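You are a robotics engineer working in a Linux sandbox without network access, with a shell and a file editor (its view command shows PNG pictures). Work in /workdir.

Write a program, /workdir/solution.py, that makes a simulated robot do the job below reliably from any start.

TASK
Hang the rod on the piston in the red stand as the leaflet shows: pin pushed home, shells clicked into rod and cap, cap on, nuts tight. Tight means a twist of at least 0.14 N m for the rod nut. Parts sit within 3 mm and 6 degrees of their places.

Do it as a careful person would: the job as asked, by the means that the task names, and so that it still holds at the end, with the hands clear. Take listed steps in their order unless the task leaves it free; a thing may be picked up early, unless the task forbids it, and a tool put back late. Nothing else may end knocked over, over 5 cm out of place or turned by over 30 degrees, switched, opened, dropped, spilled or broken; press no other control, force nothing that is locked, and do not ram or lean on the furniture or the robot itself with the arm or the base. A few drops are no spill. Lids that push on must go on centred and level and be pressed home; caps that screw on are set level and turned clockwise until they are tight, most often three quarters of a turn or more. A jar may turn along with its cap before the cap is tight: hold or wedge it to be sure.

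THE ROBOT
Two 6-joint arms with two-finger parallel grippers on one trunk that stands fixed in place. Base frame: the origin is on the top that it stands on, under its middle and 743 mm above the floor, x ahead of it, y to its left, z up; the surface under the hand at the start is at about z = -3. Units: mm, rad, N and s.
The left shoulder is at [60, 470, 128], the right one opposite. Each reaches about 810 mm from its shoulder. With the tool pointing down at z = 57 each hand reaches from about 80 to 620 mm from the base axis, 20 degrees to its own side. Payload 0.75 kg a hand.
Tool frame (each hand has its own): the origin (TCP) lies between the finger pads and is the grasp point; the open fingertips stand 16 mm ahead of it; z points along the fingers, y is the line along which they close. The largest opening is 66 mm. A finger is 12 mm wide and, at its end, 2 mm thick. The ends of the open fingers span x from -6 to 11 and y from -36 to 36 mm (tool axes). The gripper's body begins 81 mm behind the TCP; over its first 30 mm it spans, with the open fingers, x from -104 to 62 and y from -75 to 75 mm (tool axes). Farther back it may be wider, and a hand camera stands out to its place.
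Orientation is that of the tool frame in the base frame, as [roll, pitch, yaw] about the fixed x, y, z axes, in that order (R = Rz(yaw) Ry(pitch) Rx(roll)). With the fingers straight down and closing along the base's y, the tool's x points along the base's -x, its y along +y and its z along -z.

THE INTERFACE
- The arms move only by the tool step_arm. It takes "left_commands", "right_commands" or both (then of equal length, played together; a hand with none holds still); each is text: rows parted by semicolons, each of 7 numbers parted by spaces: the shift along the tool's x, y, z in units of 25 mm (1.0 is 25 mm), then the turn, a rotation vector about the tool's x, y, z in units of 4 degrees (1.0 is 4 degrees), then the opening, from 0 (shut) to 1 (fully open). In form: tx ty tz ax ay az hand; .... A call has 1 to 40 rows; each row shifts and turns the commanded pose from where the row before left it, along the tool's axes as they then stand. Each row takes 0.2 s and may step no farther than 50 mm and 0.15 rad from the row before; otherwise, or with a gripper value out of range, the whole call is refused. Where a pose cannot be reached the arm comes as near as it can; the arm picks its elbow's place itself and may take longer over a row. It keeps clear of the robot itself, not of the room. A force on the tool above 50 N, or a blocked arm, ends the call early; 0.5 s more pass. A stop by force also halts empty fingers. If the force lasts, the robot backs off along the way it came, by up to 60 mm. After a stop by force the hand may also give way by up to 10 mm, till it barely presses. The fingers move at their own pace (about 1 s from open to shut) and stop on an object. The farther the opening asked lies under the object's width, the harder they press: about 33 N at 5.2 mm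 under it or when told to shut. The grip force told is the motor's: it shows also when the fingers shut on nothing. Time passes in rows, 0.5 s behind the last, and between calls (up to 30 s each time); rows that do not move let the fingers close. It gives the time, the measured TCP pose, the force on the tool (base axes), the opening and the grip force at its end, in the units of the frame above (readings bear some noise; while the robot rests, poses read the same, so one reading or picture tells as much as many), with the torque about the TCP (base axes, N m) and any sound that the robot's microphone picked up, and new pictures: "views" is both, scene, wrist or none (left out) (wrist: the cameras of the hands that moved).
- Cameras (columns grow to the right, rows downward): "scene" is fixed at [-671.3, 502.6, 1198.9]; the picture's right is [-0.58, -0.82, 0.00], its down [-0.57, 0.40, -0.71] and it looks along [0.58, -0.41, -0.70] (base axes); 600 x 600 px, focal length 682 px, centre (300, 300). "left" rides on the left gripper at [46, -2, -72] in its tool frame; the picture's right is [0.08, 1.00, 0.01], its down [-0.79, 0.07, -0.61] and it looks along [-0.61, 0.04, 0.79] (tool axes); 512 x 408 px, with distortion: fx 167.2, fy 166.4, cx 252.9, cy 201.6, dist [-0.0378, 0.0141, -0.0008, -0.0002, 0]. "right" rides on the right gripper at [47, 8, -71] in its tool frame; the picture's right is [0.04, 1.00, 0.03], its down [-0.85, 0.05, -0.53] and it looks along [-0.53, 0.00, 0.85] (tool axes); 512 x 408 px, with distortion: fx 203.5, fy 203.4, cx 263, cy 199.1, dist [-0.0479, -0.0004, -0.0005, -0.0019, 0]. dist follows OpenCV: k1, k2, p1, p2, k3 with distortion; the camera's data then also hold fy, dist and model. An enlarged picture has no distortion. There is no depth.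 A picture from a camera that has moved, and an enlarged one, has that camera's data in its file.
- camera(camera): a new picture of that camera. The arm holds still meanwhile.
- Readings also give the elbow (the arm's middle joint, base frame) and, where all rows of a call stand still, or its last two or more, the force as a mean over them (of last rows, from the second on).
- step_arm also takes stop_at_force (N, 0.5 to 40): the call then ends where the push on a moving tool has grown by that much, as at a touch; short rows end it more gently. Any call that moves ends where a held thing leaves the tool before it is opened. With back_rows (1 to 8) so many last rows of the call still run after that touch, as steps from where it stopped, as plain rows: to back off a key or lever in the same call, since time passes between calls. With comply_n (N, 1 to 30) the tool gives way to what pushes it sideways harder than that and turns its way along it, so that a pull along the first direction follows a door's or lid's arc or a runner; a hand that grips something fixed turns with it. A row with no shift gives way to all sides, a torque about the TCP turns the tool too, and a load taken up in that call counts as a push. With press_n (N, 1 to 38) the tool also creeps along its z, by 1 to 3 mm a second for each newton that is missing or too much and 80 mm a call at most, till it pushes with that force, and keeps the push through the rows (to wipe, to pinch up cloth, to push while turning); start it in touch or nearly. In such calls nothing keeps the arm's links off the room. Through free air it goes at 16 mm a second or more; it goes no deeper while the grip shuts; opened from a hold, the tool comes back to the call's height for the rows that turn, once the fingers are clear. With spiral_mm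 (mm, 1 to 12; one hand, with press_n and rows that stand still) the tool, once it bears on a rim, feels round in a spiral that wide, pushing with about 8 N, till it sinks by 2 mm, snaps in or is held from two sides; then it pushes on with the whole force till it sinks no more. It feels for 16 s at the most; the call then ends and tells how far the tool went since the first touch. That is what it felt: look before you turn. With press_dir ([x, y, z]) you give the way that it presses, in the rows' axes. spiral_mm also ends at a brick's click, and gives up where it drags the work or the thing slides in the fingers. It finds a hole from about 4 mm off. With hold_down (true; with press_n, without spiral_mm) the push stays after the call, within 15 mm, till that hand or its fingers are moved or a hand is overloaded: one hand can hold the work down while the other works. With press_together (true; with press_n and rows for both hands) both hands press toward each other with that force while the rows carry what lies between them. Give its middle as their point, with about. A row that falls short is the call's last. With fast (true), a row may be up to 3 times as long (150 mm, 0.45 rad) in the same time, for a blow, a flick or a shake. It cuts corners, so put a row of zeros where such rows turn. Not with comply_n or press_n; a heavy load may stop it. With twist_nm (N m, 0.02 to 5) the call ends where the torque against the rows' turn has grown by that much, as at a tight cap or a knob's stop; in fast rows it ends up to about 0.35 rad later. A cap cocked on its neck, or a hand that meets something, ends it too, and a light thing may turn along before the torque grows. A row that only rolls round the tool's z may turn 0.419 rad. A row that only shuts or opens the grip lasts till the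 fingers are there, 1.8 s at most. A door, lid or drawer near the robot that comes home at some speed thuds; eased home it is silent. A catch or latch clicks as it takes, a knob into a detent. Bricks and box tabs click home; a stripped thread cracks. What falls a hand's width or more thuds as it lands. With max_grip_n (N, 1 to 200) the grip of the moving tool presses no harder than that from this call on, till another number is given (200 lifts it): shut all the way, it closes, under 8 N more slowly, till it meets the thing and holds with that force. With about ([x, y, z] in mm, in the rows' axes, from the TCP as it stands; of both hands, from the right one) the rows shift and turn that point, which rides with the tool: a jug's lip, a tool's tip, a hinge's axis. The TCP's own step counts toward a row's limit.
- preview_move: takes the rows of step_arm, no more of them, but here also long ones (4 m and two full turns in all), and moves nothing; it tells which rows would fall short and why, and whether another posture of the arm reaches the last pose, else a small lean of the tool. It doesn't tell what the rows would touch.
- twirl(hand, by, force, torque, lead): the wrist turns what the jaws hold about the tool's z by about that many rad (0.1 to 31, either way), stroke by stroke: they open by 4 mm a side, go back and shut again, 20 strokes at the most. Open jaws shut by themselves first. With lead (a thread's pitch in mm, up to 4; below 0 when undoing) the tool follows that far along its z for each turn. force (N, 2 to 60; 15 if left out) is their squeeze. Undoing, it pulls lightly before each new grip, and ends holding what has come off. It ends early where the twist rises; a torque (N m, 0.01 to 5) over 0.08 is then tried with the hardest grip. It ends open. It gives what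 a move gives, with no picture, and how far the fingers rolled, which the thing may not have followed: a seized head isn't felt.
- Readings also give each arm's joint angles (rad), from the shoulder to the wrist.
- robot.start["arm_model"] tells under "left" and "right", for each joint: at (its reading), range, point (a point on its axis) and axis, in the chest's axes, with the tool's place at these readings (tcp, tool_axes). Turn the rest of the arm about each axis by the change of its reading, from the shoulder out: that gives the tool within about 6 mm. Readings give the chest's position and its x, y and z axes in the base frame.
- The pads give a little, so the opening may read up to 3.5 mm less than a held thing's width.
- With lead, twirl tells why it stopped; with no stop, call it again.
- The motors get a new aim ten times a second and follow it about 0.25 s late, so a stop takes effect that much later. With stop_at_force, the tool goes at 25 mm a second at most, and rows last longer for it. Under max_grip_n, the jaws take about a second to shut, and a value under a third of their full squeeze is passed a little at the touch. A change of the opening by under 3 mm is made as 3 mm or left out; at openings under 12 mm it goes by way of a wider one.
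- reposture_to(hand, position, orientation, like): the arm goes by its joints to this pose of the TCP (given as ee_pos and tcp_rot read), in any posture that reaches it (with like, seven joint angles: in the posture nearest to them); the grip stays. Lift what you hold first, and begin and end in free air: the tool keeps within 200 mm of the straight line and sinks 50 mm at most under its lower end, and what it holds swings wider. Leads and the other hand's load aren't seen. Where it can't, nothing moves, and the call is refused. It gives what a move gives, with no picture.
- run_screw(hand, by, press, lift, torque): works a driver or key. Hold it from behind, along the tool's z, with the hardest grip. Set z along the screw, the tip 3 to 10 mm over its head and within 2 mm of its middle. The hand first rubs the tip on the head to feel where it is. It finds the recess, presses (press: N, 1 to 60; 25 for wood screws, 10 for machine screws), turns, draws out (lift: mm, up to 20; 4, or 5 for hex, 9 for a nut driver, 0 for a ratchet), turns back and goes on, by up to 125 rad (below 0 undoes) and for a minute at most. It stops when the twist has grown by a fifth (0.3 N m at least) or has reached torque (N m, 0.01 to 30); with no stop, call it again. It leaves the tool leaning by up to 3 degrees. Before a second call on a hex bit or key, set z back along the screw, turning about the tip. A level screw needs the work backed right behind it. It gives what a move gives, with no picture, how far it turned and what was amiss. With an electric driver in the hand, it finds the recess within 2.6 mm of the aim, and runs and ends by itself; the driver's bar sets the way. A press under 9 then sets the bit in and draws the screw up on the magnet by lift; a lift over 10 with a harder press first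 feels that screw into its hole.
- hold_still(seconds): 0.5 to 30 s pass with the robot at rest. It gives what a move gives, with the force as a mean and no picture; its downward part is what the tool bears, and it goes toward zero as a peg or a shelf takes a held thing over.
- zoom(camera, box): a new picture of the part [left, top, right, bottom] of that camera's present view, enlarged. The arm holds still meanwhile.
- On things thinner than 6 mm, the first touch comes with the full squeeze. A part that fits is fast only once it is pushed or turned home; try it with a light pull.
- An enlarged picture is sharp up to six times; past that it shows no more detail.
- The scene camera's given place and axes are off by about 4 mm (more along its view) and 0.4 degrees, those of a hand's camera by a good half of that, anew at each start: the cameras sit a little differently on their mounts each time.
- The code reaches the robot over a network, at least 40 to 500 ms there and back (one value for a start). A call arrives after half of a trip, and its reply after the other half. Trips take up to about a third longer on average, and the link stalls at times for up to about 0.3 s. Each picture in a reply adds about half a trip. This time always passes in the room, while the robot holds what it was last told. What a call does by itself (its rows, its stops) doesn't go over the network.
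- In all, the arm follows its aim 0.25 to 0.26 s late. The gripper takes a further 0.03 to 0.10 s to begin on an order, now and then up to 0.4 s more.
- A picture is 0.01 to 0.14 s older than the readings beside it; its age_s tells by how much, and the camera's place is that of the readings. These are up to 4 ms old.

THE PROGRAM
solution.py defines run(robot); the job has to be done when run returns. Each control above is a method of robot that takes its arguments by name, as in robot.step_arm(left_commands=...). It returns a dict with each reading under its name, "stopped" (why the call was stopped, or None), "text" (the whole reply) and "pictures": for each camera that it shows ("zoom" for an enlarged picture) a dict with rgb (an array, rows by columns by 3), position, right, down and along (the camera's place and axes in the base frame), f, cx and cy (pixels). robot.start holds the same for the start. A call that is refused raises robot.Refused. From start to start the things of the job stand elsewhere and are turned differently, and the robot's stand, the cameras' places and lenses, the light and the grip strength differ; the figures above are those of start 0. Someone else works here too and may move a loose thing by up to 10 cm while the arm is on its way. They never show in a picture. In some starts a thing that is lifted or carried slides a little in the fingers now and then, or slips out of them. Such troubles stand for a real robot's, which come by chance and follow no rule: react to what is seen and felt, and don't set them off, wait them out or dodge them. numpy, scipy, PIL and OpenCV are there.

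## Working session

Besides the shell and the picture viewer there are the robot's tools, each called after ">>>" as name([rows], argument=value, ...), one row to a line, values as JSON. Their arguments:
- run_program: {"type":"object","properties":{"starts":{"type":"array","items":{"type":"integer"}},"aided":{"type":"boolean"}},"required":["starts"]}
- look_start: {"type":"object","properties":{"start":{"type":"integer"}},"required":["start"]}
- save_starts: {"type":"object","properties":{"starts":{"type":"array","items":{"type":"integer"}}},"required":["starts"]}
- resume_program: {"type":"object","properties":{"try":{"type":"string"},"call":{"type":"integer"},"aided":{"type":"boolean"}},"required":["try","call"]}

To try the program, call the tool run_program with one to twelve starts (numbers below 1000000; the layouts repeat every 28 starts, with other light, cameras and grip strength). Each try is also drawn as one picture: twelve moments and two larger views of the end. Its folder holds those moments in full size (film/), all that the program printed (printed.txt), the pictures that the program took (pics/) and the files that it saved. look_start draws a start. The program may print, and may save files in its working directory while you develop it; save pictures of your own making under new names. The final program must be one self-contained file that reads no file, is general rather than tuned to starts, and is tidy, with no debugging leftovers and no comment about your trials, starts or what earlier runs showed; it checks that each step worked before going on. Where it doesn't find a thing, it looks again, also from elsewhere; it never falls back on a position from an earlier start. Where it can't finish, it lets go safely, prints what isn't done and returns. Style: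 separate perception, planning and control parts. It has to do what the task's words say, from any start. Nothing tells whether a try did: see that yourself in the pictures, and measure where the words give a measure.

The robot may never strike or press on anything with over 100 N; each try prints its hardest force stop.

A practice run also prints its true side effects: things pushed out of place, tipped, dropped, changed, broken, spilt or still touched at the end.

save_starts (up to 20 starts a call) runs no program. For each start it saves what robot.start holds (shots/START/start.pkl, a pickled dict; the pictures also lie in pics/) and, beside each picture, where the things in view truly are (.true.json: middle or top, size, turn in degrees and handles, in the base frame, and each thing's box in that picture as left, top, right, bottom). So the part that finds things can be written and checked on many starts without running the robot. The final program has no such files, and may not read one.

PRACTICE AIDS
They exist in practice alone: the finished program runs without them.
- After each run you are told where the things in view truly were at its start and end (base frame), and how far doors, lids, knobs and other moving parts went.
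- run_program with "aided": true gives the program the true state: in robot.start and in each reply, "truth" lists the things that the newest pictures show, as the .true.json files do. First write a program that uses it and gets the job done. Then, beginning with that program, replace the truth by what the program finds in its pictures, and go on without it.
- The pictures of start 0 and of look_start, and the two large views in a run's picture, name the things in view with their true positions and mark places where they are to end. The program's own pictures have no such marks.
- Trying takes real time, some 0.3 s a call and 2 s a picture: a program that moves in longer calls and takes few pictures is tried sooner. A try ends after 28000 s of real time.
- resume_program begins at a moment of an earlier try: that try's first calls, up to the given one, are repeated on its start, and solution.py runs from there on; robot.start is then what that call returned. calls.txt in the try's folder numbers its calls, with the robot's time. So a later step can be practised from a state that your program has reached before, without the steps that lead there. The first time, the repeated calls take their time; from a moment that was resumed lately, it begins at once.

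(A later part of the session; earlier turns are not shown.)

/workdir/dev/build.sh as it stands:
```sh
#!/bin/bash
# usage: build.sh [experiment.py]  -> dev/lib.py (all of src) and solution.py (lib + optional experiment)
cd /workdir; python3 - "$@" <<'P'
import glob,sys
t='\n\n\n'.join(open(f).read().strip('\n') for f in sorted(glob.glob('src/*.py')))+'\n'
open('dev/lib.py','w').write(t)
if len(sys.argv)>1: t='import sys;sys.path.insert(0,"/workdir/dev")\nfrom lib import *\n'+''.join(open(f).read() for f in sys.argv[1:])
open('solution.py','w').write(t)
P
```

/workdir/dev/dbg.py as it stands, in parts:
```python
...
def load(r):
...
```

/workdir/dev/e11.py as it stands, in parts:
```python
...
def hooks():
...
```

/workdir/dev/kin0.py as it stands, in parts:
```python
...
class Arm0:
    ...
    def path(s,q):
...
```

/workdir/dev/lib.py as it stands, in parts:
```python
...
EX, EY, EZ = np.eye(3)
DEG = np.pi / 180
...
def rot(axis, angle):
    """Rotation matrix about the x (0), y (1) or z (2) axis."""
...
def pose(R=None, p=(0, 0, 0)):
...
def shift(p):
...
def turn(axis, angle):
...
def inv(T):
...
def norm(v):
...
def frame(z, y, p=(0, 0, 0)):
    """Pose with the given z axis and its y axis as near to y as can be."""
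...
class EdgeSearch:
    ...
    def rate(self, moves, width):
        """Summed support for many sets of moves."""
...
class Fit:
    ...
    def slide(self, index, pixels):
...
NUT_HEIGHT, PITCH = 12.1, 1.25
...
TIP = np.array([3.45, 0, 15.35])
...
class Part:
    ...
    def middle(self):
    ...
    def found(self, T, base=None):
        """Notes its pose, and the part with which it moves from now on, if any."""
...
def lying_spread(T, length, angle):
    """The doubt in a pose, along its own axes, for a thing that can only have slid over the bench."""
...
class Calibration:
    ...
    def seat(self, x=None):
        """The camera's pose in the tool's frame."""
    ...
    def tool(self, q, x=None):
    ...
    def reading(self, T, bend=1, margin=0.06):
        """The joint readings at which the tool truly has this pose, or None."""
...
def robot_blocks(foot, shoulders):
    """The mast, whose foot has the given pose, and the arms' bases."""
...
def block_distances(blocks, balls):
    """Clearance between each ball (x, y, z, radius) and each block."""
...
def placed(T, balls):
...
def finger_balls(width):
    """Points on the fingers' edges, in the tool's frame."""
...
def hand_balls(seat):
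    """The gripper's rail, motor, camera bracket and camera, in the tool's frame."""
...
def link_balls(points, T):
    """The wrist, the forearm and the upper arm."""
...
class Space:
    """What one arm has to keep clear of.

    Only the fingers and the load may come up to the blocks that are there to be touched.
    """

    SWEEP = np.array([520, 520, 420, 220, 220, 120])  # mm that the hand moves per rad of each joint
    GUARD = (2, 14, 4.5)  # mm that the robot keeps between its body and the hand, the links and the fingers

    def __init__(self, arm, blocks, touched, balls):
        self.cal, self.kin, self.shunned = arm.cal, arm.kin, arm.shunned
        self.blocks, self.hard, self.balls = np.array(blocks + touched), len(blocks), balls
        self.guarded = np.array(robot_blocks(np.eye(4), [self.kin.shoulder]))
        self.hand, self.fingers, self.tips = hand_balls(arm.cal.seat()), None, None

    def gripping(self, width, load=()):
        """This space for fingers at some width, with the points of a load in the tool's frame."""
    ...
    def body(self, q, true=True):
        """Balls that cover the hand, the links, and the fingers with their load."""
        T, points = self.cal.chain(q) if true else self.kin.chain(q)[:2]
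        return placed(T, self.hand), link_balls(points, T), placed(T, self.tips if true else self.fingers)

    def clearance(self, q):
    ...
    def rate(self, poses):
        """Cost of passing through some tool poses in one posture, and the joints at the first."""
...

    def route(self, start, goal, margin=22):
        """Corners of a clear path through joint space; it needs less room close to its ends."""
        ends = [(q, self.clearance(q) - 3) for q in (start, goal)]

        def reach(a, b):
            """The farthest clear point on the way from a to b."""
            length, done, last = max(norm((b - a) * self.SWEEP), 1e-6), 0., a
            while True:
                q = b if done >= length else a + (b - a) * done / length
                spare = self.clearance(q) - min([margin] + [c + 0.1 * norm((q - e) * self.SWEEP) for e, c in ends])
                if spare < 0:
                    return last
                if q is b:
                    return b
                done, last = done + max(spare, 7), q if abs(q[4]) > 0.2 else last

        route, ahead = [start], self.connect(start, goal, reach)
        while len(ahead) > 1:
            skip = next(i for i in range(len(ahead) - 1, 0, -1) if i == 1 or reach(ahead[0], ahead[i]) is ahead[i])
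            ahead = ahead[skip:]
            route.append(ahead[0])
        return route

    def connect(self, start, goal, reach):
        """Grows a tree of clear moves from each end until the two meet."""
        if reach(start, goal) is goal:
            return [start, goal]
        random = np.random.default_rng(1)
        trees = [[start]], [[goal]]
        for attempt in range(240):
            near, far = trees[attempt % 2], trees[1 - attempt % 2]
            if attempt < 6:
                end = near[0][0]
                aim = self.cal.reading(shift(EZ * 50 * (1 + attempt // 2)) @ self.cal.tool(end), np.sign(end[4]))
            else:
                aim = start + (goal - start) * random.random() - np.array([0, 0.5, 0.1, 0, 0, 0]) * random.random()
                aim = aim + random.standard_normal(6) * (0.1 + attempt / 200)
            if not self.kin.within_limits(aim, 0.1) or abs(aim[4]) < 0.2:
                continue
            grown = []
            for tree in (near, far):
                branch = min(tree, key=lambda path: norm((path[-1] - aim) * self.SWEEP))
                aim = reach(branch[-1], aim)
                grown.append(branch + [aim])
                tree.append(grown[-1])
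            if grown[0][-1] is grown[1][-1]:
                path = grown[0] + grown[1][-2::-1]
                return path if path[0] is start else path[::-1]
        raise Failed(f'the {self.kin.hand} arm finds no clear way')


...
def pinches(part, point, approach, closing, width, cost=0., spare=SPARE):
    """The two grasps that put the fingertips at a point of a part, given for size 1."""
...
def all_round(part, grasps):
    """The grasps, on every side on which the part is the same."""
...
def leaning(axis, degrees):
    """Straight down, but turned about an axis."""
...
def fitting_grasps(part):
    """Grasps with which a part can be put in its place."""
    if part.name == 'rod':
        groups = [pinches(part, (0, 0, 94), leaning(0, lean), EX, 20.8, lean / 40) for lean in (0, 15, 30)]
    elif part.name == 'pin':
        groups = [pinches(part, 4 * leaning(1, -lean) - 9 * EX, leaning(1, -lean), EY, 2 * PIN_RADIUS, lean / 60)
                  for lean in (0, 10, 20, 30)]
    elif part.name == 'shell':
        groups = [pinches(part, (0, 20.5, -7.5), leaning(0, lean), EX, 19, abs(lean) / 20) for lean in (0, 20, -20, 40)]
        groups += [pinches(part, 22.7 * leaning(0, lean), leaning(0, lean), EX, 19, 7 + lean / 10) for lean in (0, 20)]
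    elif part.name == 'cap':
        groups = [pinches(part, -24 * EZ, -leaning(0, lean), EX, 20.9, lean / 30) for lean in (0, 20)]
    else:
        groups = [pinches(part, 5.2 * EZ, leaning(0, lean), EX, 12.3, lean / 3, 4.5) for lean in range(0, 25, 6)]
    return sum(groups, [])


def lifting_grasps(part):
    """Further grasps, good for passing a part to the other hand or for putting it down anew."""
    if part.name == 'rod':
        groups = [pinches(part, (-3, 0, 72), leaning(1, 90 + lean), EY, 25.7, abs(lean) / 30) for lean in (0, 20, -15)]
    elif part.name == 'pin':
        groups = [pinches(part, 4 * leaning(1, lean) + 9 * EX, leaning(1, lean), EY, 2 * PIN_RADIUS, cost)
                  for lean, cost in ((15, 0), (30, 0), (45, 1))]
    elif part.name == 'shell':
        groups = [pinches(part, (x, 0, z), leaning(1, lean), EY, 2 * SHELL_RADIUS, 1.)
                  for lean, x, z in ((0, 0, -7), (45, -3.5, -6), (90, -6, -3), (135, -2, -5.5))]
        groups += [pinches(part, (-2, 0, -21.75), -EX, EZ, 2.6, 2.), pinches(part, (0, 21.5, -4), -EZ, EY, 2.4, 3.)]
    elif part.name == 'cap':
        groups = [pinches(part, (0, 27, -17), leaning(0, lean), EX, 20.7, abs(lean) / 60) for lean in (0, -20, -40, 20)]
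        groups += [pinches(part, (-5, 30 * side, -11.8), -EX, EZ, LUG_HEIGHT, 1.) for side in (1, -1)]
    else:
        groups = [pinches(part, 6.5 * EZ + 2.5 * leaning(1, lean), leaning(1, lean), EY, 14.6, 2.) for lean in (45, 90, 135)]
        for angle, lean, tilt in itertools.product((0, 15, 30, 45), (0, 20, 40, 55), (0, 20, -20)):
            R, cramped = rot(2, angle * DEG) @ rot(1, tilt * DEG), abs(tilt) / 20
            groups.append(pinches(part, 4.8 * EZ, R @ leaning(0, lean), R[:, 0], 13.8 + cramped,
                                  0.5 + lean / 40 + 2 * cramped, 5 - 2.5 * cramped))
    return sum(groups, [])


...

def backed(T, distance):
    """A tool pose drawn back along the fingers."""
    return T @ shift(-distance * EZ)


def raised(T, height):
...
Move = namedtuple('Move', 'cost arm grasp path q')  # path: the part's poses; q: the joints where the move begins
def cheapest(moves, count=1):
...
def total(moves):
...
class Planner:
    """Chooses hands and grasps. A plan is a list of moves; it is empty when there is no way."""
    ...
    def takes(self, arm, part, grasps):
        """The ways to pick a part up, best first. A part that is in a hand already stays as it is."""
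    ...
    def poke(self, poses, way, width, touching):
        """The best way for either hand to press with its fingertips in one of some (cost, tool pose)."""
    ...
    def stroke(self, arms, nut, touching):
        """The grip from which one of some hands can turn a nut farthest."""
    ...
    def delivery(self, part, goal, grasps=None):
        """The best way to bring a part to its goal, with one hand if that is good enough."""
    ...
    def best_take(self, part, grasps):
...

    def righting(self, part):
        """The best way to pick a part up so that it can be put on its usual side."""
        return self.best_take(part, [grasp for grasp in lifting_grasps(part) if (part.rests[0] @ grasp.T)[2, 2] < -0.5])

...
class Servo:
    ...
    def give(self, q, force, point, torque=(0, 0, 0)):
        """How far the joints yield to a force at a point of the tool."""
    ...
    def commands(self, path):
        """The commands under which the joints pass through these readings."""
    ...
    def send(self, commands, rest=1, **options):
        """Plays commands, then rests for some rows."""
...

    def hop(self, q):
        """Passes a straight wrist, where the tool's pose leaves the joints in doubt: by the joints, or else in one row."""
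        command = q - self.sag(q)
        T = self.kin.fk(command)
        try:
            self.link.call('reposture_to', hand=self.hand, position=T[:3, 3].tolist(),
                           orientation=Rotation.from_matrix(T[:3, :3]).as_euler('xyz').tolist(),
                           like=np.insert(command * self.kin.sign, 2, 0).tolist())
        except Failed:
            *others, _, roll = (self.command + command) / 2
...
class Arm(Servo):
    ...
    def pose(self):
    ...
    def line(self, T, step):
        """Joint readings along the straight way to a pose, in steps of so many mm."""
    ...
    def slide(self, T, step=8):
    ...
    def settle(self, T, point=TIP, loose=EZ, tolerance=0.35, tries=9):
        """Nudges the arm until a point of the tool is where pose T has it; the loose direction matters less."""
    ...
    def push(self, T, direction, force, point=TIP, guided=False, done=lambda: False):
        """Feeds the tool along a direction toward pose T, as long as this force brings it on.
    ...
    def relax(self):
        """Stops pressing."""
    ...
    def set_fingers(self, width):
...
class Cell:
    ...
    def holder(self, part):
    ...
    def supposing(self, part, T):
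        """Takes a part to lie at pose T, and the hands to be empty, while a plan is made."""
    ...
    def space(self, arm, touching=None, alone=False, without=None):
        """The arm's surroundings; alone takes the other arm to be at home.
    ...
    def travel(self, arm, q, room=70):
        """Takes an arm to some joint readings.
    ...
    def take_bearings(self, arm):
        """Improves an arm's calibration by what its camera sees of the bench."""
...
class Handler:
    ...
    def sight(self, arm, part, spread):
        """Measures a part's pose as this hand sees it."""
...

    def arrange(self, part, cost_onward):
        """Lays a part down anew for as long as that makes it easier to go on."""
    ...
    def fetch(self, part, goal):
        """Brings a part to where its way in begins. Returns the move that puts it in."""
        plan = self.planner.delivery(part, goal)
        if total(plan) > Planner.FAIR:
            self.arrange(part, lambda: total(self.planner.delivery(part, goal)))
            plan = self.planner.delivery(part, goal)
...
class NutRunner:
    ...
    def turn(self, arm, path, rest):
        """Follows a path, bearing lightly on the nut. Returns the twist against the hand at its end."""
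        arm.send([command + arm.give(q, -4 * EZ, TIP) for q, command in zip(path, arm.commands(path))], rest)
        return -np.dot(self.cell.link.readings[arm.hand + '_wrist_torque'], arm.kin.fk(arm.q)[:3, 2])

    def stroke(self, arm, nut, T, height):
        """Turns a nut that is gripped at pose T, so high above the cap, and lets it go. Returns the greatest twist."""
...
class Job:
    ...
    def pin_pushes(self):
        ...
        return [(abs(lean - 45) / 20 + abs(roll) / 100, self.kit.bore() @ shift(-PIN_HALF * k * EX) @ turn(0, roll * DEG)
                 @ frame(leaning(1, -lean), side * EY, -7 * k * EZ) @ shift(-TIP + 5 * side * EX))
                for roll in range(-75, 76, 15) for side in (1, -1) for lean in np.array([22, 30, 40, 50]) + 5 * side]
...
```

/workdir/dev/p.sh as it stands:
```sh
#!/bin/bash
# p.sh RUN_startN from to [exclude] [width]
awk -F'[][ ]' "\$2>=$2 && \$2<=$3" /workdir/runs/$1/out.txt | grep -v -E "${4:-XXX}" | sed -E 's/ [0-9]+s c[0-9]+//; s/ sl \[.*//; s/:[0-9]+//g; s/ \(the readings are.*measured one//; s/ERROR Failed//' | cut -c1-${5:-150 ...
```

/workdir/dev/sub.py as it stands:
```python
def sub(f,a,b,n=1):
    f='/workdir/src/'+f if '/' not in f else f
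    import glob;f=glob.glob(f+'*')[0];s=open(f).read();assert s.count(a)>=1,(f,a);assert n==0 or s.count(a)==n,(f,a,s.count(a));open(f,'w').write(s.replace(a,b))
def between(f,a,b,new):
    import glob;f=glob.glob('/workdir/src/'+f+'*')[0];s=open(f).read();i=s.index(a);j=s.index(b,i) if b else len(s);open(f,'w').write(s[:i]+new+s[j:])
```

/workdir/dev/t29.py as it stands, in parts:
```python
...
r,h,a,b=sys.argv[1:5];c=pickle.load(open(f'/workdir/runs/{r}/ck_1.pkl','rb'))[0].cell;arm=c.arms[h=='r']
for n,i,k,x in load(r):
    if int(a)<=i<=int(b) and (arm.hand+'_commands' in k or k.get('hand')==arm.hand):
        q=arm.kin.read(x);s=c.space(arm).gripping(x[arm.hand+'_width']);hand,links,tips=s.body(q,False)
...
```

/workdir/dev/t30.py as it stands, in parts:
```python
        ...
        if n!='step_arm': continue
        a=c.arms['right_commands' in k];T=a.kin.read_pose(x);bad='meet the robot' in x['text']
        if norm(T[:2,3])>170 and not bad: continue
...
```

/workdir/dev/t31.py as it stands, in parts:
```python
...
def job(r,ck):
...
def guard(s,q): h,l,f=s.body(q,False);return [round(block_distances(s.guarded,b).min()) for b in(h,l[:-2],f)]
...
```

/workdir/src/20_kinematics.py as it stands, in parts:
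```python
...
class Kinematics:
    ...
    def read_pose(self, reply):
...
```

```bash
cd /workdir/dev; export PYTHONPATH=.:$PYTHONPATH; cat > /tmp/a.py <<'E'
from t31 import *
j=job('047_start106',5);c=j.cell;a=c.arms[0];s=c.space(a)
for q2 in np.arange(0,1.2,.15):
    q=np.array([0,q2,1,0,1,0]);l=s.body(q,False)[1];print('%.2f'%q2,block_distances(s.guarded,l).min(1)[-5:].round())
E
python3 /tmp/a.py; ./p.sh 047_start124 470 720 'fit|TRUTH' 200 | head -70
```

```text
0.00 [218. 183. 138.  93.  48.]
0.15 [211. 175. 131.  87.  43.]
0.30 [204. 169. 123.  79.  36.]
0.45 [199. 163. 118.  73.  29.]
0.60 [195. 159. 113.  68.  23.]
0.75 [193. 157. 111.  65.  19.]
0.90 [192. 157. 111.  65.  19.]
1.05 [179. 147. 106.  67.  21.]
[475] inspect cap in rod [ -0.28 0.17 131.97 179.82 0.19 -0.19]
[475] DONE cap on
[475] CHECKPOINT 8 call 475
[476] travel left [-0. -0.35 1.46 -0. 1.85 -0. ] [317. 471. 367.]
[477] travel right [ 1.49 0.8 0.88 0.06 1.79 -1.37] [83. 20. 73.]
[486]   >> step_arm right hand out of reach, approached as far as the arm can: row 1 (row 1: the arm would meet the robot's body; short by 10.0 mm and 0.017 rad)
[486] ('the right arm stopped: out of reach') check < send < follow < settle < close_on < pick < acquire < relocate < arrange < fetch < present < start_nut < <lambda> < attempt
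[492] travel right [ 0.01 -0.35 1.44 -0.01 1.86 0. ] [ 319. -467. 372.]
[494] travel left [-1.43 0.22 1.87 -0.3 0.73 2.18] [86. 22. 71.]
[502]   >> step_arm left hand out of reach, approached as far as the arm can: row 1 (row 1: the arm would meet the robot's body; short by 6.0 mm and 0.017 rad)
[502] ('the left arm stopped: out of reach') check < send < follow < slide < close_on < pick < acquire < relocate < arrange < fetch < present < start_nut < <lambda> < attempt
[510] travel left [ 0.01 -0.35 1.46 -0.01 1.85 0. ] [317. 473. 366.]
[512] travel right [ 1.5 0.83 0.83 0.06 1.83 -1.4 ] [82. 21. 72.]
[522] settle right 3 err [ 0.32 -0.34 1.22] deg 0.11
[523] settle right 1 err [0.1 0.44 3.78] deg 0.38
[524] ('the fingers did not close well on the nut') require < close_on < pick < acquire < relocate < arrange < fetch < present < start_nut < <lambda> < attempt
[531] travel right [ 2.07 0.06 2.09 -0.94 0.95 -0.51] [ -5. -80. 114.]
[536] travel right [ 1.62 -0.01 1.9 -0.14 0.89 -1.3 ] [ 60. -57. 149.]
[540] travel right [1.1 0.06 1.98 0.7 1.02 2.64] [137. -79. 129.]
[543] travel left [-1.25 -0.12 2.27 -0.77 0.56 -2.58] [109. 93. 112.]
[558] REFOUND nut [ 73.23 -10.65 1.31] [-0.01 0.01 1. ]
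[559] travel right [1.38 0.15 2.05 0.49 0.59 1.36] [ 90. -45. 65.]
[572] settle right 3 err [ 0.73 -0.24 -0.42] deg 0.11
[581] settle right 9 err [ 1.53 -0.93 2.13] deg 0.42
[582]   >> step_arm stopped in row 1 (right hand): the force on the tool passed its limit at 57 N
[582] ('the right arm stopped: stopped in row 1 (right hand): the force on the tool passed its limit at 57 N') check < send < set_fingers < close_on < pick < acquire < relocate < arrange < fetch < pre
[591] travel right [ 1.39 0.13 2.07 -2.68 -0.54 -1.75] [ 90. -45. 65.]
[603] settle right 2 err [-0.04 0.38 -0.1 ] deg 0.30
[612] settle right 9 err [ 0.44 -0.41 1.94] deg 0.37
[613] grip nut right dw -0.06
[614]   >> step_arm right hand out of reach, approached as far as the arm can: row 1 (row 1: the arm would meet the robot's body; short by 15.0 mm and 0.035 rad)
[614] ('the right arm stopped: out of reach') check < send < follow < slide < pick < acquire < relocate < arrange < fetch < present < start_nut < <lambda> < attempt
[620] travel right [0.95 0.44 1.62 0.52 0.97 0.82] [273. -30. 56.]
[630] settle right 8 err [-0.2 0.61 0.31] deg 0.37
[637] push right 7 missing 4.75 e 2.00 err [-0.25 -0.64 4.75] deg 0.15 F [-3.8, -6.6, 5.8]
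[640] RELOCATED nut [263.95 -23.66 4.93]
[641] travel right [ 0. -0.35 1.45 -0. 1.86 0. ] [ 318. -468. 371.]
[643] travel left [-1.17 0.7 0.98 -0.02 1.45 -0.43] [268. -26. 85.]
[650] ('the nut is not where it should be') measure < sight < approach < pick < acquire < fetch < present < start_nut < <lambda> < attempt
[655] travel left [ 0.01 -0.35 1.45 -0.01 1.85 0.01] [318. 474. 368.]
[656] travel right [ 1.24 0.03 1.89 -0.21 0.81 -0.15] [226. -71. 144.]
[661] travel right [ 0.87 -0.09 2.02 0.51 0.83 -2.82] [ 257. -121. 159.]
[665] travel right [0.82 0.62 1.07 0.43 1.66 1.2 ] [328. -59. 128.]
[668] travel right [ 1.69 0.29 1.42 -0.63 1.52 0.62] [122. -33. 195.]
[672] travel right [ 1.41 -0.04 2.48 -1.62 0.52 1.88] [ 214. -136. 71.]
[678] travel right [ 1.4 -0.09 2.51 -1.51 0.51 2.78] [ 213. -153. 69.]
[684] travel right [ 1.58 0.06 2.32 -1.25 0.77 0.95] [ 189. -118. 72.]
[689] REFOUND nut [ 246.57 -103.11 1.57] [ 0.01 -0.01 1. ]
[690] travel right [ 1.1 0.13 1.96 -0. 0.85 -0.16] [ 241. -114. 75.]
[699] settle right 1 err [ 0.25 -0.43 0.02] deg 0.50
[701] settle right 2 err [-0.45 -0.18 -0.19] deg 0.35
[702] grip nut right dw -0.12
[704] travel right [ 1.27 0.64 0.61 0.18 1.83 -1.24] [180. 41. 235.]
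[706] travel left [-0.65 -0.27 2.21 -1.28 1.07 -0.64] [218. 138. 240.]
[711] align nut in rod [ -0.99 -32.15 174.17 -0.22 1.74 -60.92] w 12.80
[715] settle right 3 err [-0.14 0.22 3.16] deg 0.60
[718] align nut in rod [ 0.3 -32.26 171.78 -0.55 -0.12 -60.22] w 12.80
[720] settle right 1 err [ 0.56 -0.04 -3.2 ] deg 0.41
```

```bash
cd /workdir/dev; export PYTHONPATH=.:$PYTHONPATH; cat > t32.py <<'E'
"""guard data: commanded poses (reconstructed from rows) of accepted and refused calls near the mast"""
from dbg import *
import re
c=pickle.load(open(f'/workdir/runs/047_start124/ck_1.pkl','rb'))[0].cell
G=np.array(robot_blocks(np.eye(4),[]))
for r in sys.argv[1:]:
    L=load(r)
    for (n,i,k,x),(_,_,_,p) in zip(L[1:],L):
        if n!='step_arm' or 'meet the robot' not in x['text']: continue
        a=c.arms['right_commands' in k];T=a.kin.read_pose(x);w=x[a.hand+'_width'];fb=finger_balls(w);hb=hand_balls(a.cal.seat())
        D=block_distances(G,placed(T,fb));j=np.unravel_index(D.argmin(),D.shape);H=block_distances(G,placed(T,hb));h=np.unravel_index(H.argmin(),H.shape)
        rows=[np.array(s.split(),float) for s in k[a.hand+'_commands'].split(';')]
        print(r,i,a.hand,re.search(r'row \d+: .*rad',x['text']).group(0).replace("the arm would meet the robot's body; short by",''),'w',w,'f %.1f'%D.min(),fb[j[0],:3].round(),j[1],placed(T,fb)[j[0],:3].round(),'h %.1f'%H.min(),hb[h[0],:3].round(),h[1],placed(T,hb)[h[0],:3].round(),'row1',(T[:3,:3]@rows[0][:3]*25).round(1))
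E
python3 t32.py 047_start124 044_start96 044_start101;  python3 t29.py 047_start124 r 480 490;  python3 t29.py 047_start124 r 515 525; python3 t29.py 047_start124 r 578 584;python3 t29.py 047_start124 r 609 620
```

```text
047_start124 486 right row 1:  10.0 mm and 0.017 rad w 20.2 f 12.0 [-19.  15. -30.] 0 [60.  1. 55.] h -1.0 [-100.    9. -112.] 3 [-18.  39. 131.] row1 [-0.1  1.4 10.9]
047_start124 502 left row 1:  6.0 mm and 0.017 rad w 20.7 f 18.0 [-7. 12.  0.] 0 [68. -1. 51.] h 1.5 [-100.    9. -112.] 3 [-19.  42. 159.] row1 [-0.1 -1.8 -5.5]
047_start124 614 right row 1:  15.0 mm and 0.035 rad w 15.6 f 5.3 [ 14. -21.  -9.] 0 [ 51. -23.  19.] h -5.6 [ 53.   8. -81.] 2 [ 37. -20. 105.] row1 [-1.  10.4 17.3]
044_start96 545 right row 1:  4.0 mm and 0.0 rad w 26.0 f 6.7 [-11.  26.  -9.] 0 [ 50. -29.  27.] h 39.9 [ -8.  64. -88.] 0 [  26. -101.   70.] row1 [-0.6  4.5 -1.9]
044_start96 571 right row 1:  4.0 mm and 0.0 rad w 26.0 f 7.0 [-11.  26.  -9.] 0 [ 51. -27.  25.] h 38.2 [ -8.  64. -88.] 0 [  27. -100.   69.] row1 [-0.7  3.3 -2.1]
044_start96 589 right row 1:  5.0 mm and 0.0 rad w 26.0 f 6.5 [-11.  26.  -9.] 0 [ 50. -27.  28.] h 39.4 [ -8.  64. -88.] 0 [  26. -100.   71.] row1 [-0.9  3.9 -2.4]
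044_start96 605 right row 5:  4.0 mm and 0.0 rad w 26.0 f 7.9 [-11.  26.  -9.] 0 [ 51. -29.  27.] h 40.0 [ -8.  64. -88.] 0 [  27. -101.   71.] row1 [-1.3  3.7 -4. ]
044_start96 623 right row 1:  5.0 mm and 0.0 rad w 26.0 f 6.9 [-11.  26.  -9.] 0 [ 50. -29.  28.] h 40.7 [ -8.  64. -88.] 0 [  26. -101.   72.] row1 [-0.8  4.4 -2.7]
044_start96 692 right row 1:  4.0 mm and 0.0 rad w 26.0 f 6.5 [-11.  26.  -9.] 0 [ 50. -28.  28.] h 39.5 [ -8.  64. -88.] 0 [  26. -100.   71.] row1 [-0.8  3.9 -2.4]
044_start101 201 left row 1:  5.0 mm and 0.017 rad w 17.3 f 5.0 [-19. -13. -30.] 0 [53. 18. 47.] h 26.8 [-26.  35. -99.] 2 [ 44.  54. 123.] row1 [-6.5 -6.5  1.9]
044_start101 216 left row 1:  9.0 mm and 0.035 rad w 17.3 f 3.6 [-15. -12. -19.] 0 [55.  6. 46.] h 26.6 [ -8.   0. -88.] 1 [60. 61. 89.] row1 [-4.1 -3.9 -7.8]
044_start101 235 left row 1:  4.0 mm and 0.0 rad w 17.3 f 3.9 [-19. -31. -30.] 0 [51. 23. 35.] h 23.1 [-100.    9. -112.] 2 [-34.  69. 109.] row1 [-4.2 -0.3 -0.8]
482 5 [ 1.51  0.81  0.97  0.04  1.73 -1.49] [81. 11. 43.] g 16 69 19 own 19 
485 6 [ 1.52  0.81  1.04  0.02  1.66 -1.59] [78.  3. 21.] g -1 49 12 own 22 
486 1 [ 1.52  0.81  1.04  0.02  1.66 -1.59] [78.  3. 21.] g -1 49 12 own 22 OOR
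488 4 [ 1.52  0.81  1.04  0.02  1.66 -1.59] [78.  3. 21.] g -1 49 12 own 22 
489 4 [ 1.52  0.81  1.04  0.02  1.66 -1.59] [78.  3. 21.] g -1 49 12 own 22 
490 7 [ 1.52  0.84  0.91  0.02  1.79 -1.59] [79. 11. 45.] g 8 67 21 own 17 
516 5 [ 1.5   0.8   0.98  0.08  1.72 -1.35] [81. 11. 44.] g 30 73 17 own 19 
519 6 [ 1.5   0.79  1.09  0.07  1.61 -1.36] [80.  2. 18.] g 14 53 10 own 24 
520 1 [ 1.5   0.78  1.11  0.08  1.6  -1.36] [80.  0. 18.] g 13 52 10 own 24 
521 1 [ 1.5   0.78  1.11  0.08  1.6  -1.37] [79. -0. 18.] g 13 52 10 own 24 
522 1 [ 1.5   0.78  1.11  0.08  1.6  -1.37] [79. -0. 18.] g 13 51 10 own 24 
523 1 [ 1.5   0.79  1.1   0.08  1.61 -1.37] [78. -0. 18.] g 13 51 9 own 24 
524 3 [ 1.5   0.78  1.1   0.08  1.61 -1.37] [78.  3. 22.] g 17 54 10 own 24 
578 1 [1.43 0.31 2.03 0.58 0.43 1.3 ] [ 80. -21.  13.] g 12 71 19 own 56 
579 1 [1.42 0.31 2.03 0.58 0.43 1.3 ] [ 80. -21.  13.] g 12 71 19 own 56 
580 1 [1.42 0.31 2.03 0.58 0.43 1.3 ] [ 80. -21.  13.] g 12 71 19 own 56 
581 1 [1.42 0.31 2.03 0.58 0.43 1.3 ] [ 80. -21.  13.] g 12 71 19 own 56 
582 3 [1.43 0.32 2.01 0.57 0.43 1.3 ] [ 78. -17.  13.] g 8 67 15 own 56 
584 4 [1.43 0.31 2.01 0.57 0.44 1.31] [ 78. -18.  13.] g 9 68 16 own 56 
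609 1 [ 1.48  0.29  2.05 -2.73 -0.33 -1.52] [ 74. -18.  14.] g 1 61 11 own 57 
610 1 [ 1.48  0.29  2.05 -2.73 -0.33 -1.52] [ 74. -18.  14.] g 1 61 11 own 57 
611 1 [ 1.48  0.29  2.05 -2.73 -0.34 -1.52] [ 74. -18.  14.] g 1 61 11 own 57 
612 1 [ 1.48  0.29  2.05 -2.73 -0.34 -1.52] [ 74. -18.  14.] g 1 61 11 own 57 
613 3 [ 1.49  0.31  2.03 -2.74 -0.32 -1.51] [73. -9. 14.] g -5 55 6 own 57 
614 10 [ 1.49  0.31  2.02 -2.75 -0.32 -1.5 ] [73. -8. 15.] g -5 54 5 own 57 OOR
616 4 [ 1.49  0.31  2.02 -2.74 -0.32 -1.5 ] [72. -8. 15.] g -6 53 5 own 57 
617 28 [ 1.34 -0.52  2.23 -1.84 -0.16 -1.17] [121. -79. 341.] g 167 132 169 own 58 
619 14 [ 1.22 -0.24  2.04 -1.13  0.2  -0.55] [253. -46. 304.] g 155 142 244 own 58 
620 33 [0.95 0.44 1.62 0.52 0.97 0.82] [272. -32.  53.] g 204 118 211 own 45 
```

```bash
cd /workdir/dev; export PYTHONPATH=.:$PYTHONPATH; cat > /tmp/p.py <<'E'
from sub import *
sub('22','''        return placed(T, self.hand), link_balls(points, T), placed(T, self.tips if true else self.fingers)
''','''        links, tips = (link_balls(points, T), self.tips) if true else (link_balls(points, T)[:-4], self.fingers)
        return placed(T, self.hand), links, placed(T, tips)
''')
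sub('22','''"""Balls that cover the hand, the links, and the fingers with their load."""''','''"""Balls that cover the hand, the links, and the fingers with their load; if not true, as the robot has them."""''')
sub('22','GUARD = (2, 14, 4.5)  # mm that the robot keeps between its body and the hand, the links and the fingers','GUARD = (2, 14, 4.5)  # mm that the robot keeps between its body and the hand, the forearm and the fingers')
between('23','''        for angle, lean, tilt in''','''    return sum(groups, [])


def skirt''','''        groups += [pinches(part, 4.5 * EZ, R @ leaning(0, lean), R[:, 0], 13.8, lean / 30, 4)
                   for lean in (15, 30, 45, 55) for R in (rot(2, angle * DEG) for angle in (0, 15, 30, 45))]
''')
E
python3 /tmp/p.py; ./build.sh dev/e11.py; cat > /tmp/a.py <<'E'
from t31 import *
for r in ('044_start96','047_start124'):
  j=job(r,8);c=j.cell;nut=min(j.kit.nuts,key=lambda n:abs(n.T[1,3]));print(r)
  G=all_round(nut,fitting_grasps(nut)[:4]+lifting_grasps(nut))
  for y in (40,25,10,-7,-25,-40,-55):
    row=[]
    for x in (77,85,93,101):
        with c.supposing(nut,pose(nut.T[:3,:3],(x,y,nut.T[2,3]))): row.append(min(total(j.planner.takes(a,nut,G)[:1]) for a in c.arms))
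    print(y,np.round(row,1))
  res=[]
  for a in c.arms:
    s=c.space(a,[nut],alone=True).gripping(0)
    for lean in (30,45,60):
      for h in range(0,360,15):
        for roll in range(0,360,45):
          for dev in (0,25,-25):
            R=rot(2,h*DEG);d=rot(2,(h+dev)*DEG)[:,0]
            T=frame(R@leaning(1,-lean),R[:,1],nut.T[:3,3]+5*EZ)@turn(2,roll*DEG)@shift(-TIP)
            P=[shift(-13*d)@T,shift(15*d)@T]
            if min(block_distances(s.blocks,placed(T_,s.hand)).min() for T_ in P)<2: continue
            cost,q=s.rate([backed(P[0],15),*P])
            if q is not None: res.append((round(cost,1),a.hand,lean,h,roll,dev,[guard(s,a.cal.reading(T_,np.sign(q[4]))) for T_ in P],(nut.T[:2,3]+23*d[:2]).round()))
  res.sort(key=lambda r:r[0])
  for x in res[:7]: print('  ',*x)
E
python3 /tmp/a.py
```

```text
044_start96
40 [5.3 3.2 2.7 4.7]
25 [ 9.8  9.8  6.6 10.3]
10 [11.  17.2 10.4 10.6]
-7 [ inf 29.7 29.7 29.5]
-25 [10.2 14.4  6.2 10.3]
-40 [6.5 4.5 3.3 6.7]
-55 [2.3 2.2 3.1 6.1]
   4.1 right 45 105 225 -25 [[28, 89, 20], [9, 73, 11]] [81. 16.]
   4.3 left 30 255 90 25 [[21, 62, 8], [5, 51, 12]] [ 81. -29.]
   4.5 right 45 105 225 0 [[31, 93, 27], [5, 69, 7]] [71. 16.]
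   5.8 right 45 105 315 -25 [[34, 88, 20], [13, 72, 13]] [81. 16.]
   7.8 left 30 255 90 0 [[25, 66, 13], [6, 46, 5]] [ 71. -29.]
   8.7 right 45 105 315 0 [[35, 91, 25], [10, 68, 7]] [71. 16.]
   30.9 right 45 105 225 25 [[32, 94, 30], [4, 68, 3]] [62. 11.]
047_start124
40 [5.1 3.5 3.2 2.9]
25 [7.2 6.5 2.9 3.2]
10 [ 8.8 12.7  2.5  3.5]
-7 [17.6  8.6  2.2  4.1]
-25 [7.  7.8 3.  5.9]
-40 [5.6 4.1 3.2 4.7]
-55 [1.6 1.9 2.7 5.2]
   3.8 left 30 255 90 25 [[20, 62, 8], [6, 50, 11]] [ 80. -28.]
   3.8 right 30 105 135 -25 [[13, 71, 20], [4, 58, 11]] [80. 17.]
   4.1 right 45 105 225 -25 [[27, 89, 19], [8, 72, 10]] [80. 17.]
   5.0 right 45 105 225 0 [[30, 92, 26], [4, 69, 7]] [70. 17.]
   5.2 right 45 105 315 -25 [[34, 87, 20], [12, 71, 12]] [80. 17.]
   7.6 right 45 105 315 0 [[35, 90, 25], [9, 67, 7]] [70. 17.]
   14.8 left 30 255 90 0 [[24, 66, 12], [7, 45, 4]] [ 70. -27.]
```

```bash
cd /workdir/dev; export PYTHONPATH=.:$PYTHONPATH; grep -n "^TIP\|NUT_HEIGHT" ../src/13_parts.py | head -3; sed -n '/^class Part/,$p' ../src/13_parts.py; sed -n '/^def measure/,/^def \|^class /p' ../src/1[24]*.py | head -20
```

```text
6:NUT_HEIGHT, PITCH = 12.1, 1.25
68:    return [Prism(2, (0, 1.5), arc(7.55), arc(4.1)), Prism(2, (1.5, NUT_HEIGHT), arc(6.9)[::4], arc(4.1))]
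104:TIP = np.array([3.45, 0, 15.35])
class Part:
    """A thing on the bench and where it was last known to be."""

    def __init__(self, name, solids, weight=0., balance=(0, 0, 0), twins=(), rests=()):
        self.name, self.solids = name, solids
        self.twins = [np.eye(4), *twins]  # turns after which it looks the same
        self.rests = list(rests) or [np.eye(4)]  # the ways in which it can lie, the most usual first
        self.unit_load = weight, np.array(balance, float)
        self.T, self.base, self.seat = None, None, None
        self.lost = True  # it has to be looked for before it can be used
        self.resize(1.)

    def resize(self, size):
        self.size, self.shape = size, Shape(*self.solids, size=size)
        self.weight, self.balance = self.unit_load[0] * size ** 3, self.unit_load[1] * size
        self.extent, points = norm(self.shape.high - self.shape.low), self.shape.edges[:, 0]
        self.outline = points[np.unique(np.round(points / 9), axis=0, return_index=True)[1]]

    def corners(self):
        return apply(self.T, self.shape.corners)

    def middle(self):
        return apply(self.T, self.shape.middle)

    def lying(self, rest, height=0.):
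        """Its pose when it lies in one of its ways, with its middle over the origin."""
        x, y, _ = apply(rest, self.shape.middle)
        return shift([-x, -y, height - apply(rest, self.shape.corners)[:, 2].min()]) @ rest

    def ways(self, count=None):
        """Its poses in the most usual ways to lie, on the bench and on a plate or a rest."""
        return [self.lying(rest, height) for rest in self.rests[:count] for height in (0, PLATE_HEIGHT * self.size)]

    def offset(self, T):
        """Its shift and turn from pose T, in the axes of that pose."""
        return min((untwist(inv(T) @ self.T @ twin) for twin in self.twins), key=lambda x: norm(x[3:]))

    def found(self, T, base=None):
        """Notes its pose, and the part with which it moves from now on, if any."""
        self.T, self.lost, self.base, self.seat = T, False, base, base and inv(base.T) @ T


def lying_spread(T, length, angle):
    """The doubt in a pose, along its own axes, for a thing that can only have slid over the bench."""
    upright = np.abs(T[2, :3]) > 0.7
    return np.r_[np.where(upright, 0.5, length), np.where(upright, angle, 0.02)]


def merit(part, fit):
    """How far a fit can be believed. Many things have the edges of a shell, so its lining has to be copper, too."""
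    if part.name != 'shell':
        return fit.score
    lining, copper = part.size * np.array([(x, *point) for x in (-6, 0, 6) for point in arc(20.3, -165, -15)]), []
    for view in fit.views:
        points = apply(fit.T, lining[~part.shape.blocks(lining, apply(inv(fit.T), view.T[:3, 3]))])
        pixels = view.project(points[~view.hidden(points, part.shape)]).round().astype(int)
        copper += [view.rgb[row, column, 0] > 1.5 * view.rgb[row, column, 2] for column, row in pixels[view.holds(pixels)]]
    return fit.score * (0.72 if len(copper) < 8 else 0.85 if np.mean(copper) > 0.2 else 0.4)


def buried(fit, bodies):
    """Whether a fit reaches into other bodies, which are given as (shape, pose)."""
    points = apply(fit.T, fit.shape.edges[::3, 0])
    return np.any([shape.holds(apply(inv(T), points)) for shape, T in bodies], axis=0).mean() > 0.03


def measure(part, views, T, spread, slack, pivot=None):
    """Fits a part near pose T, or farther off if that suits it clearly better. A part that does not show is lost."""
    fit = Fit(part.shape, views, T, spread, slack, pivot)
    for factor in (2, 4):
        if fit.score < SURE:
            wider = Fit(part.shape, views, T, factor * np.array(spread), slack, pivot)
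            wider = Fit(part.shape, views, wider.T, spread, slack, pivot)
            fit = wider if wider.score > fit.score + 0.03 else fit
    if merit(part, fit) < CLEAR:
        part.lost = True
        raise Failed(f'the {part.name} is not where it should be')
    return fit


class Kit:
    """The parts of the job. They all come in one size."""

    def __init__(self):
        half_turn = [turn(2, np.pi)]
        upright, flat, overturned = (turn(1, angle * DEG) for angle in (0, 90, 180))
        self.size = 1.
        self.leaflet = Part('leaflet', leaflet_solids())
        self.tray = Part('tray', tray_solids(), twins=half_turn)
        self.cradle = Part('cradle', cradle_solids(), twins=half_turn)
        self.pin_rest = Part('pin rest', pin_rest_solids(), twins=half_turn)
        self.stand = Part('stand', stand_solids(), twins=half_turn)
        self.piston = Part('piston', piston_solids(), twins=half_turn)
        self.rod = Part('rod', rod_solids(), 3.5, (0, 0, 78), half_turn, [flat])
        self.pin = Part('pin', pin_solids(), 0.9, rests=[upright, flat],
                        twins=[turn(2, i * np.pi) @ turn(0, i // 2 * 15 * DEG) for i in range(1, 48)])
        self.cap = Part('cap', cap_solids(), 1.6, (0, 0, -17), half_turn, [upright, flat, overturned, turn(0, np.pi / 2)])
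        self.shells = [Part('shell', shell_solids(), 0.2, (0, 0, -14), half_turn, [upright, flat, overturned])
                       for _ in range(2)]
        self.nuts = [Part('nut', nut_solids(), 0.1, (0, 0, 6), [turn(2, i * np.pi / 3) for i in range(1, 6)],
                          [upright, flat, overturned]) for _ in range(2)]
        self.fixed = [self.stand, self.piston, self.tray, self.cradle, self.pin_rest]
        self.loose = [self.rod, self.pin, self.cap, *self.shells, *self.nuts]

    def resize(self, size):
        self.size = size
        for part in self.fixed + self.loose:
            part.resize(size)

    def bore(self):
        return self.piston.T @ shift(EZ * BORE_HEIGHT * self.size)

    def big_end(self):
        """The big end's middle in the rod's frame."""
        return shift(EZ * ROD_LENGTH * self.size)

    def stud(self, side, height=STUD_TOP):
        """A place on a stud in the rod's frame."""
        return shift(np.array([0, side * STUD_OFFSET, height]) * self.size)
```

```bash
cd /workdir/dev; export PYTHONPATH=.:$PYTHONPATH; cat > /tmp/p.py <<'E'
from sub import *
sub('23','''def backed(T''','''def hooks(nut):
    """Tool poses, in a nut's frame, in which a corner of the shut fingers dips into its hole."""
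    return [shift((NUT_HEIGHT * nut.size - 2) * EZ) @ turn(2, angle * DEG) @ turn(0, tilt * DEG)
            @ frame(leaning(1, side * lean), EY) @ shift(-TIP - 5 * side * EX)
            for angle in range(0, 360, 15) for tilt in (0, 25, -25) for lean in (20, 35) for side in (1, -1)]


def backed(T''')
sub('24','''    def righting(self''','''    def drag(self, nut):
        """The best way to draw a nut out of a corner; there is none unless that makes it easier to pick up."""
        def take_cost(T):
            with self.cell.supposing(nut, T):
                return total(self.best_take(nut, lifting_grasps(nut)))

        moves, blocks, cost = [], np.array(self.cell.blocks([nut])), take_cost(nut.T)
        for way in (60 * rot(2, angle * DEG)[:, 0] for angle in range(0, 360, 15) if cost > self.FAIR / 2):
            track = np.array([(*(nut.middle() + share * way), 9) for share in (0.25, 0.5, 0.75, 1)])
            if block_distances(blocks, track).min() > 3:
                onward = take_cost(shift(way) @ nut.T)
                moves += self.poke([(onward, shift(way) @ nut.T @ hook) for hook in hooks(nut)], -way, 0, [nut])
        return cheapest(move for move in moves if move.cost < cost)

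    def righting(self''')
sub('30','''    def hop(self''','''    def bear(self, path, force, point, rest=1):
        """Follows a path, bearing down with a point of the tool."""
        self.send([command + self.give(q, -force * EZ, point) for q, command in zip(path, self.commands(path))], rest)

    def hop(self''')
sub('35','''        arm.send([command + arm.give(q, -4 * EZ, TIP) for q, command in zip(path, arm.commands(path))], rest)
''','''        arm.bear(path, 4, TIP, rest)
''')
sub('34','''    def arrange(self''','''    def draw_out(self, nut, move):
        """Hooks the shut fingers into a nut and draws it over the bench."""
        arm, (start, end) = move.arm, move.path
        hook, way = inv(nut.T) @ start, end @ inv(start)
        arm.set_fingers(0)
        self.cell.travel(arm, move.q)
        self.cell.take_bearings(arm)
        nut.found(self.sight(arm, nut, lying_spread(nut.T, 2, 0.2)))
        arm.slide(raised(nut.T @ hook, 6), 4)
        arm.settle(raised(nut.T @ hook, 5), tolerance=0.7)
        arm.push(raised(nut.T @ hook, -3), -EZ, 2)
        nut.found(way @ nut.T)
        arm.bear(arm.line(way @ arm.pose(), 2.5), 3, TIP)
        arm.relax()
        arm.slide(raised(arm.pose(), 35))
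        nut.found(self.sight(arm, nut, lying_spread(nut.T, 3, 0.3)))

    def arrange(self''')
sub('34','''        plan = self.planner.delivery(part, goal)
        if total(plan) > Planner.FAIR:
''','''        if part.name == 'nut' and not self.cell.holder(part) and part.T[2, 2] > 0.95:
            for move in self.planner.drag(part):
                self.draw_out(part, move)
        plan = self.planner.delivery(part, goal)
        if total(plan) > Planner.FAIR:
''')
E
python3 /tmp/p.py; ./build.sh dev/e11.py; cat > /tmp/a.py <<'E'
from t31 import *
for r in ('044_start96','047_start124','047_start102'):
  j=job(r,8);c=j.cell;nut=min(j.kit.nuts,key=lambda n:norm(n.T[:2,3]));print(r,nut.T[:3,3])
  h=hooks(nut)[0];print(placed(h,finger_balls(0))[np.argsort(placed(h,finger_balls(0))[:,2])[:1]])
  t=time.time()
  for m in j.planner.drag(nut):
    a=m.arm;s=c.space(a,[nut],alone=True).gripping(0)
    print(a.hand,m.cost,m.path[0][:3,2],m.path[0][:3,0],(m.path[1]-m.path[0])[:2,3],[guard(s,a.cal.reading(T_,np.sign(m.q[4]))) for T_ in (backed(m.path[0],15),raised(m.path[0],6),*m.path)],m.q)
  print(time.time()-t)
E
python3 /tmp/a.py
```

```text
044_start96 [76.77 -6.36 -4.56]
[[9.44 0.   7.34 0.  ]]
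right 6.601637868273367 [-0.18  0.65 -0.74] [0.45 0.73 0.52] [ 15.53 -57.96] [[30, 94, 24], [19, 84, 17], [18, 82, 17], [76, 134, 58]] [1.4  0.23 2.23 1.57 0.3  1.87]
32.892780780792236
047_start124 [76.2  -5.2  -4.57]
[[9.44 0.   7.37 0.  ]]
right 5.021735677564957 [-0.22  0.49 -0.84] [ 0.94 -0.13 -0.32] [ -0. -60.] [[25, 87, 28], [16, 78, 22], [16, 75, 22], [68, 116, 48]] [ 1.38  0.27  2.04  0.73  0.47 -2.18]
33.60832667350769
047_start102 [93.85 27.36 -1.15]
[[9.44 0.   6.39 0.  ]]
1.6766057014465332
```

```bash
cd /workdir/dev; export PYTHONPATH=.:$PYTHONPATH; cat > /tmp/p.py <<'E'
from sub import *
sub('23','shift(-TIP - 5 * side * EX)','shift(-TIP + 5 * side * EX)')
sub('22','''    def route(self, start, goal, margin=22):
        """Corners of a clear path through joint space; it needs less room close to its ends."""
''','''    def route(self, start, goal):
        """Corners of a clear path through joint space, with ample room if there is such a path."""
        try:
            return self.route_with(start, goal, 22)
        except Failed:
            return self.route_with(start, goal, 10)

    def route_with(self, start, goal, margin):
        """Corners of a path that leaves so many mm of room; it needs less close to its ends."""
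''')
sub('22','random = np.random.default_rng(1)','random = np.random.default_rng(len(self.shunned))')
E
python3 /tmp/p.py; ./build.sh dev/e11.py; python3 /tmp/a.py; python3 lint.py | grep -v "unused local\|top$"; awk 'length>125{print FILENAME": "FNR}' ../src/*.py
```

```text
044_start96 [76.77 -6.36 -4.56]
[[ 0.05  0.   10.76  0.  ]]
right 5.366097446481478 [-0.18  0.65 -0.74] [0.45 0.73 0.52] [ -0. -60.] [[28, 93, 24], [18, 83, 17], [15, 82, 17], [68, 127, 46]] [1.39 0.24 2.2  1.46 0.3  1.97]
34.54910206794739
047_start124 [76.2  -5.2  -4.57]
[[ 0.05  0.   10.79  0.  ]]
right 3.670546320240356 [-0.22  0.49 -0.84] [ 0.94 -0.13 -0.32] [ -0. -60.] [[21, 81, 18], [12, 72, 13], [11, 69, 12], [64, 111, 41]] [ 1.41  0.26  2.04  0.71  0.46 -2.14]
35.643125772476196
047_start102 [93.85 27.36 -1.15]
[[0.05 0.   9.81 0.  ]]
1.5870630741119385
once []
attrs {'neighbors', 'Refused', '_replace', 'bases', 'equations', 'jac', 'simplices'}
long [(1516, 127)]
../src/24_planner.py: 87
```

```bash
cd /workdir/dev; export PYTHONPATH=.:$PYTHONPATH; cat > /tmp/p.py <<'E'
from sub import *
between('24','''            rated = [space.rate([backed(T @ grasp.T, self.LIFT)''','''        return cheapest(moves)

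    def swivel''','''            costs, joints = zip(*[space.rate([backed(T @ grasp.T, self.LIFT), T @ grasp.T]) for T in path[:24]] * 2)
            for first in (i for i in range(0, 24, 4) if joints[i] is not None):
                end = first + 1
                while end <= first + 20 and costs[end] < self.FAIR and norm(joints[end] - joints[end - 1]) < 0.8:
                    end += 1
                cost = np.mean(costs[first:end]) + costs[first] + 60 / (end - first - 0.9)
                moves.append(Move(cost + grasp.cost, arm, grasp, path[first:end], joints[first]))
''')
E
python3 /tmp/p.py; ./build.sh dev/e11.py; cat > /tmp/a.py <<'E'
from t31 import *
j=job('044_start85',10)
for nut in j.kit.nuts:
    t=time.time();m=j.planner.stroke(j.cell.arms,nut,[j.kit.rod,j.kit.cap])[0];print(m.arm.hand,m.cost,m.grasp.cost*3,len(m.path)*15,time.time()-t)
E
python3 /tmp/a.py; grep ERROR ../runs/047_start113/out.txt | grep -v "no clear way" | cut -c1-200 | head; grep ERROR ../runs/047_start124/out.txt | tail -n +7 | cut -c1-200 | head -5
```

```text
left 17.01859315483349 18.0 135 0.16685867309570312
left 11.067574113488257 6.0 180 0.2970280647277832
[512 822s c144] ERROR Failed('the right arm stopped: out of reach') check:1709 < send:1702 < follow:1717 < slide:1777 < close_on:2269 < hand_over:2309 < acquire:2336 < relocate:2345 < arrange:2360 < f
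[529 864s c159] ERROR Failed('the right arm stopped: out of reach') check:1709 < send:1702 < follow:1717 < slide:1777 < close_on:2269 < hand_over:2309 < acquire:2336 < relocate:2345 < arrange:2360 < f
[553 924s c172] ERROR Failed('the fingers did not close well on the cap') require:33 < close_on:2277 < hand_over:2309 < acquire:2336 < relocate:2345 < arrange:2360 < fetch:2366 < present:2559 < put_ca
[769 1456s c493] ERROR Failed('a step keeps failing') attempt:2521 < run:32
[728 1398s c318] ERROR Failed('the nut does not go onto its stud') require:33 < start_nut:2858 < <lambda>:2505 < attempt:2517
[851 1620s c355] ERROR Failed('the nut does not go onto its stud') require:33 < start_nut:2858 < <lambda>:2506 < attempt:2517
```

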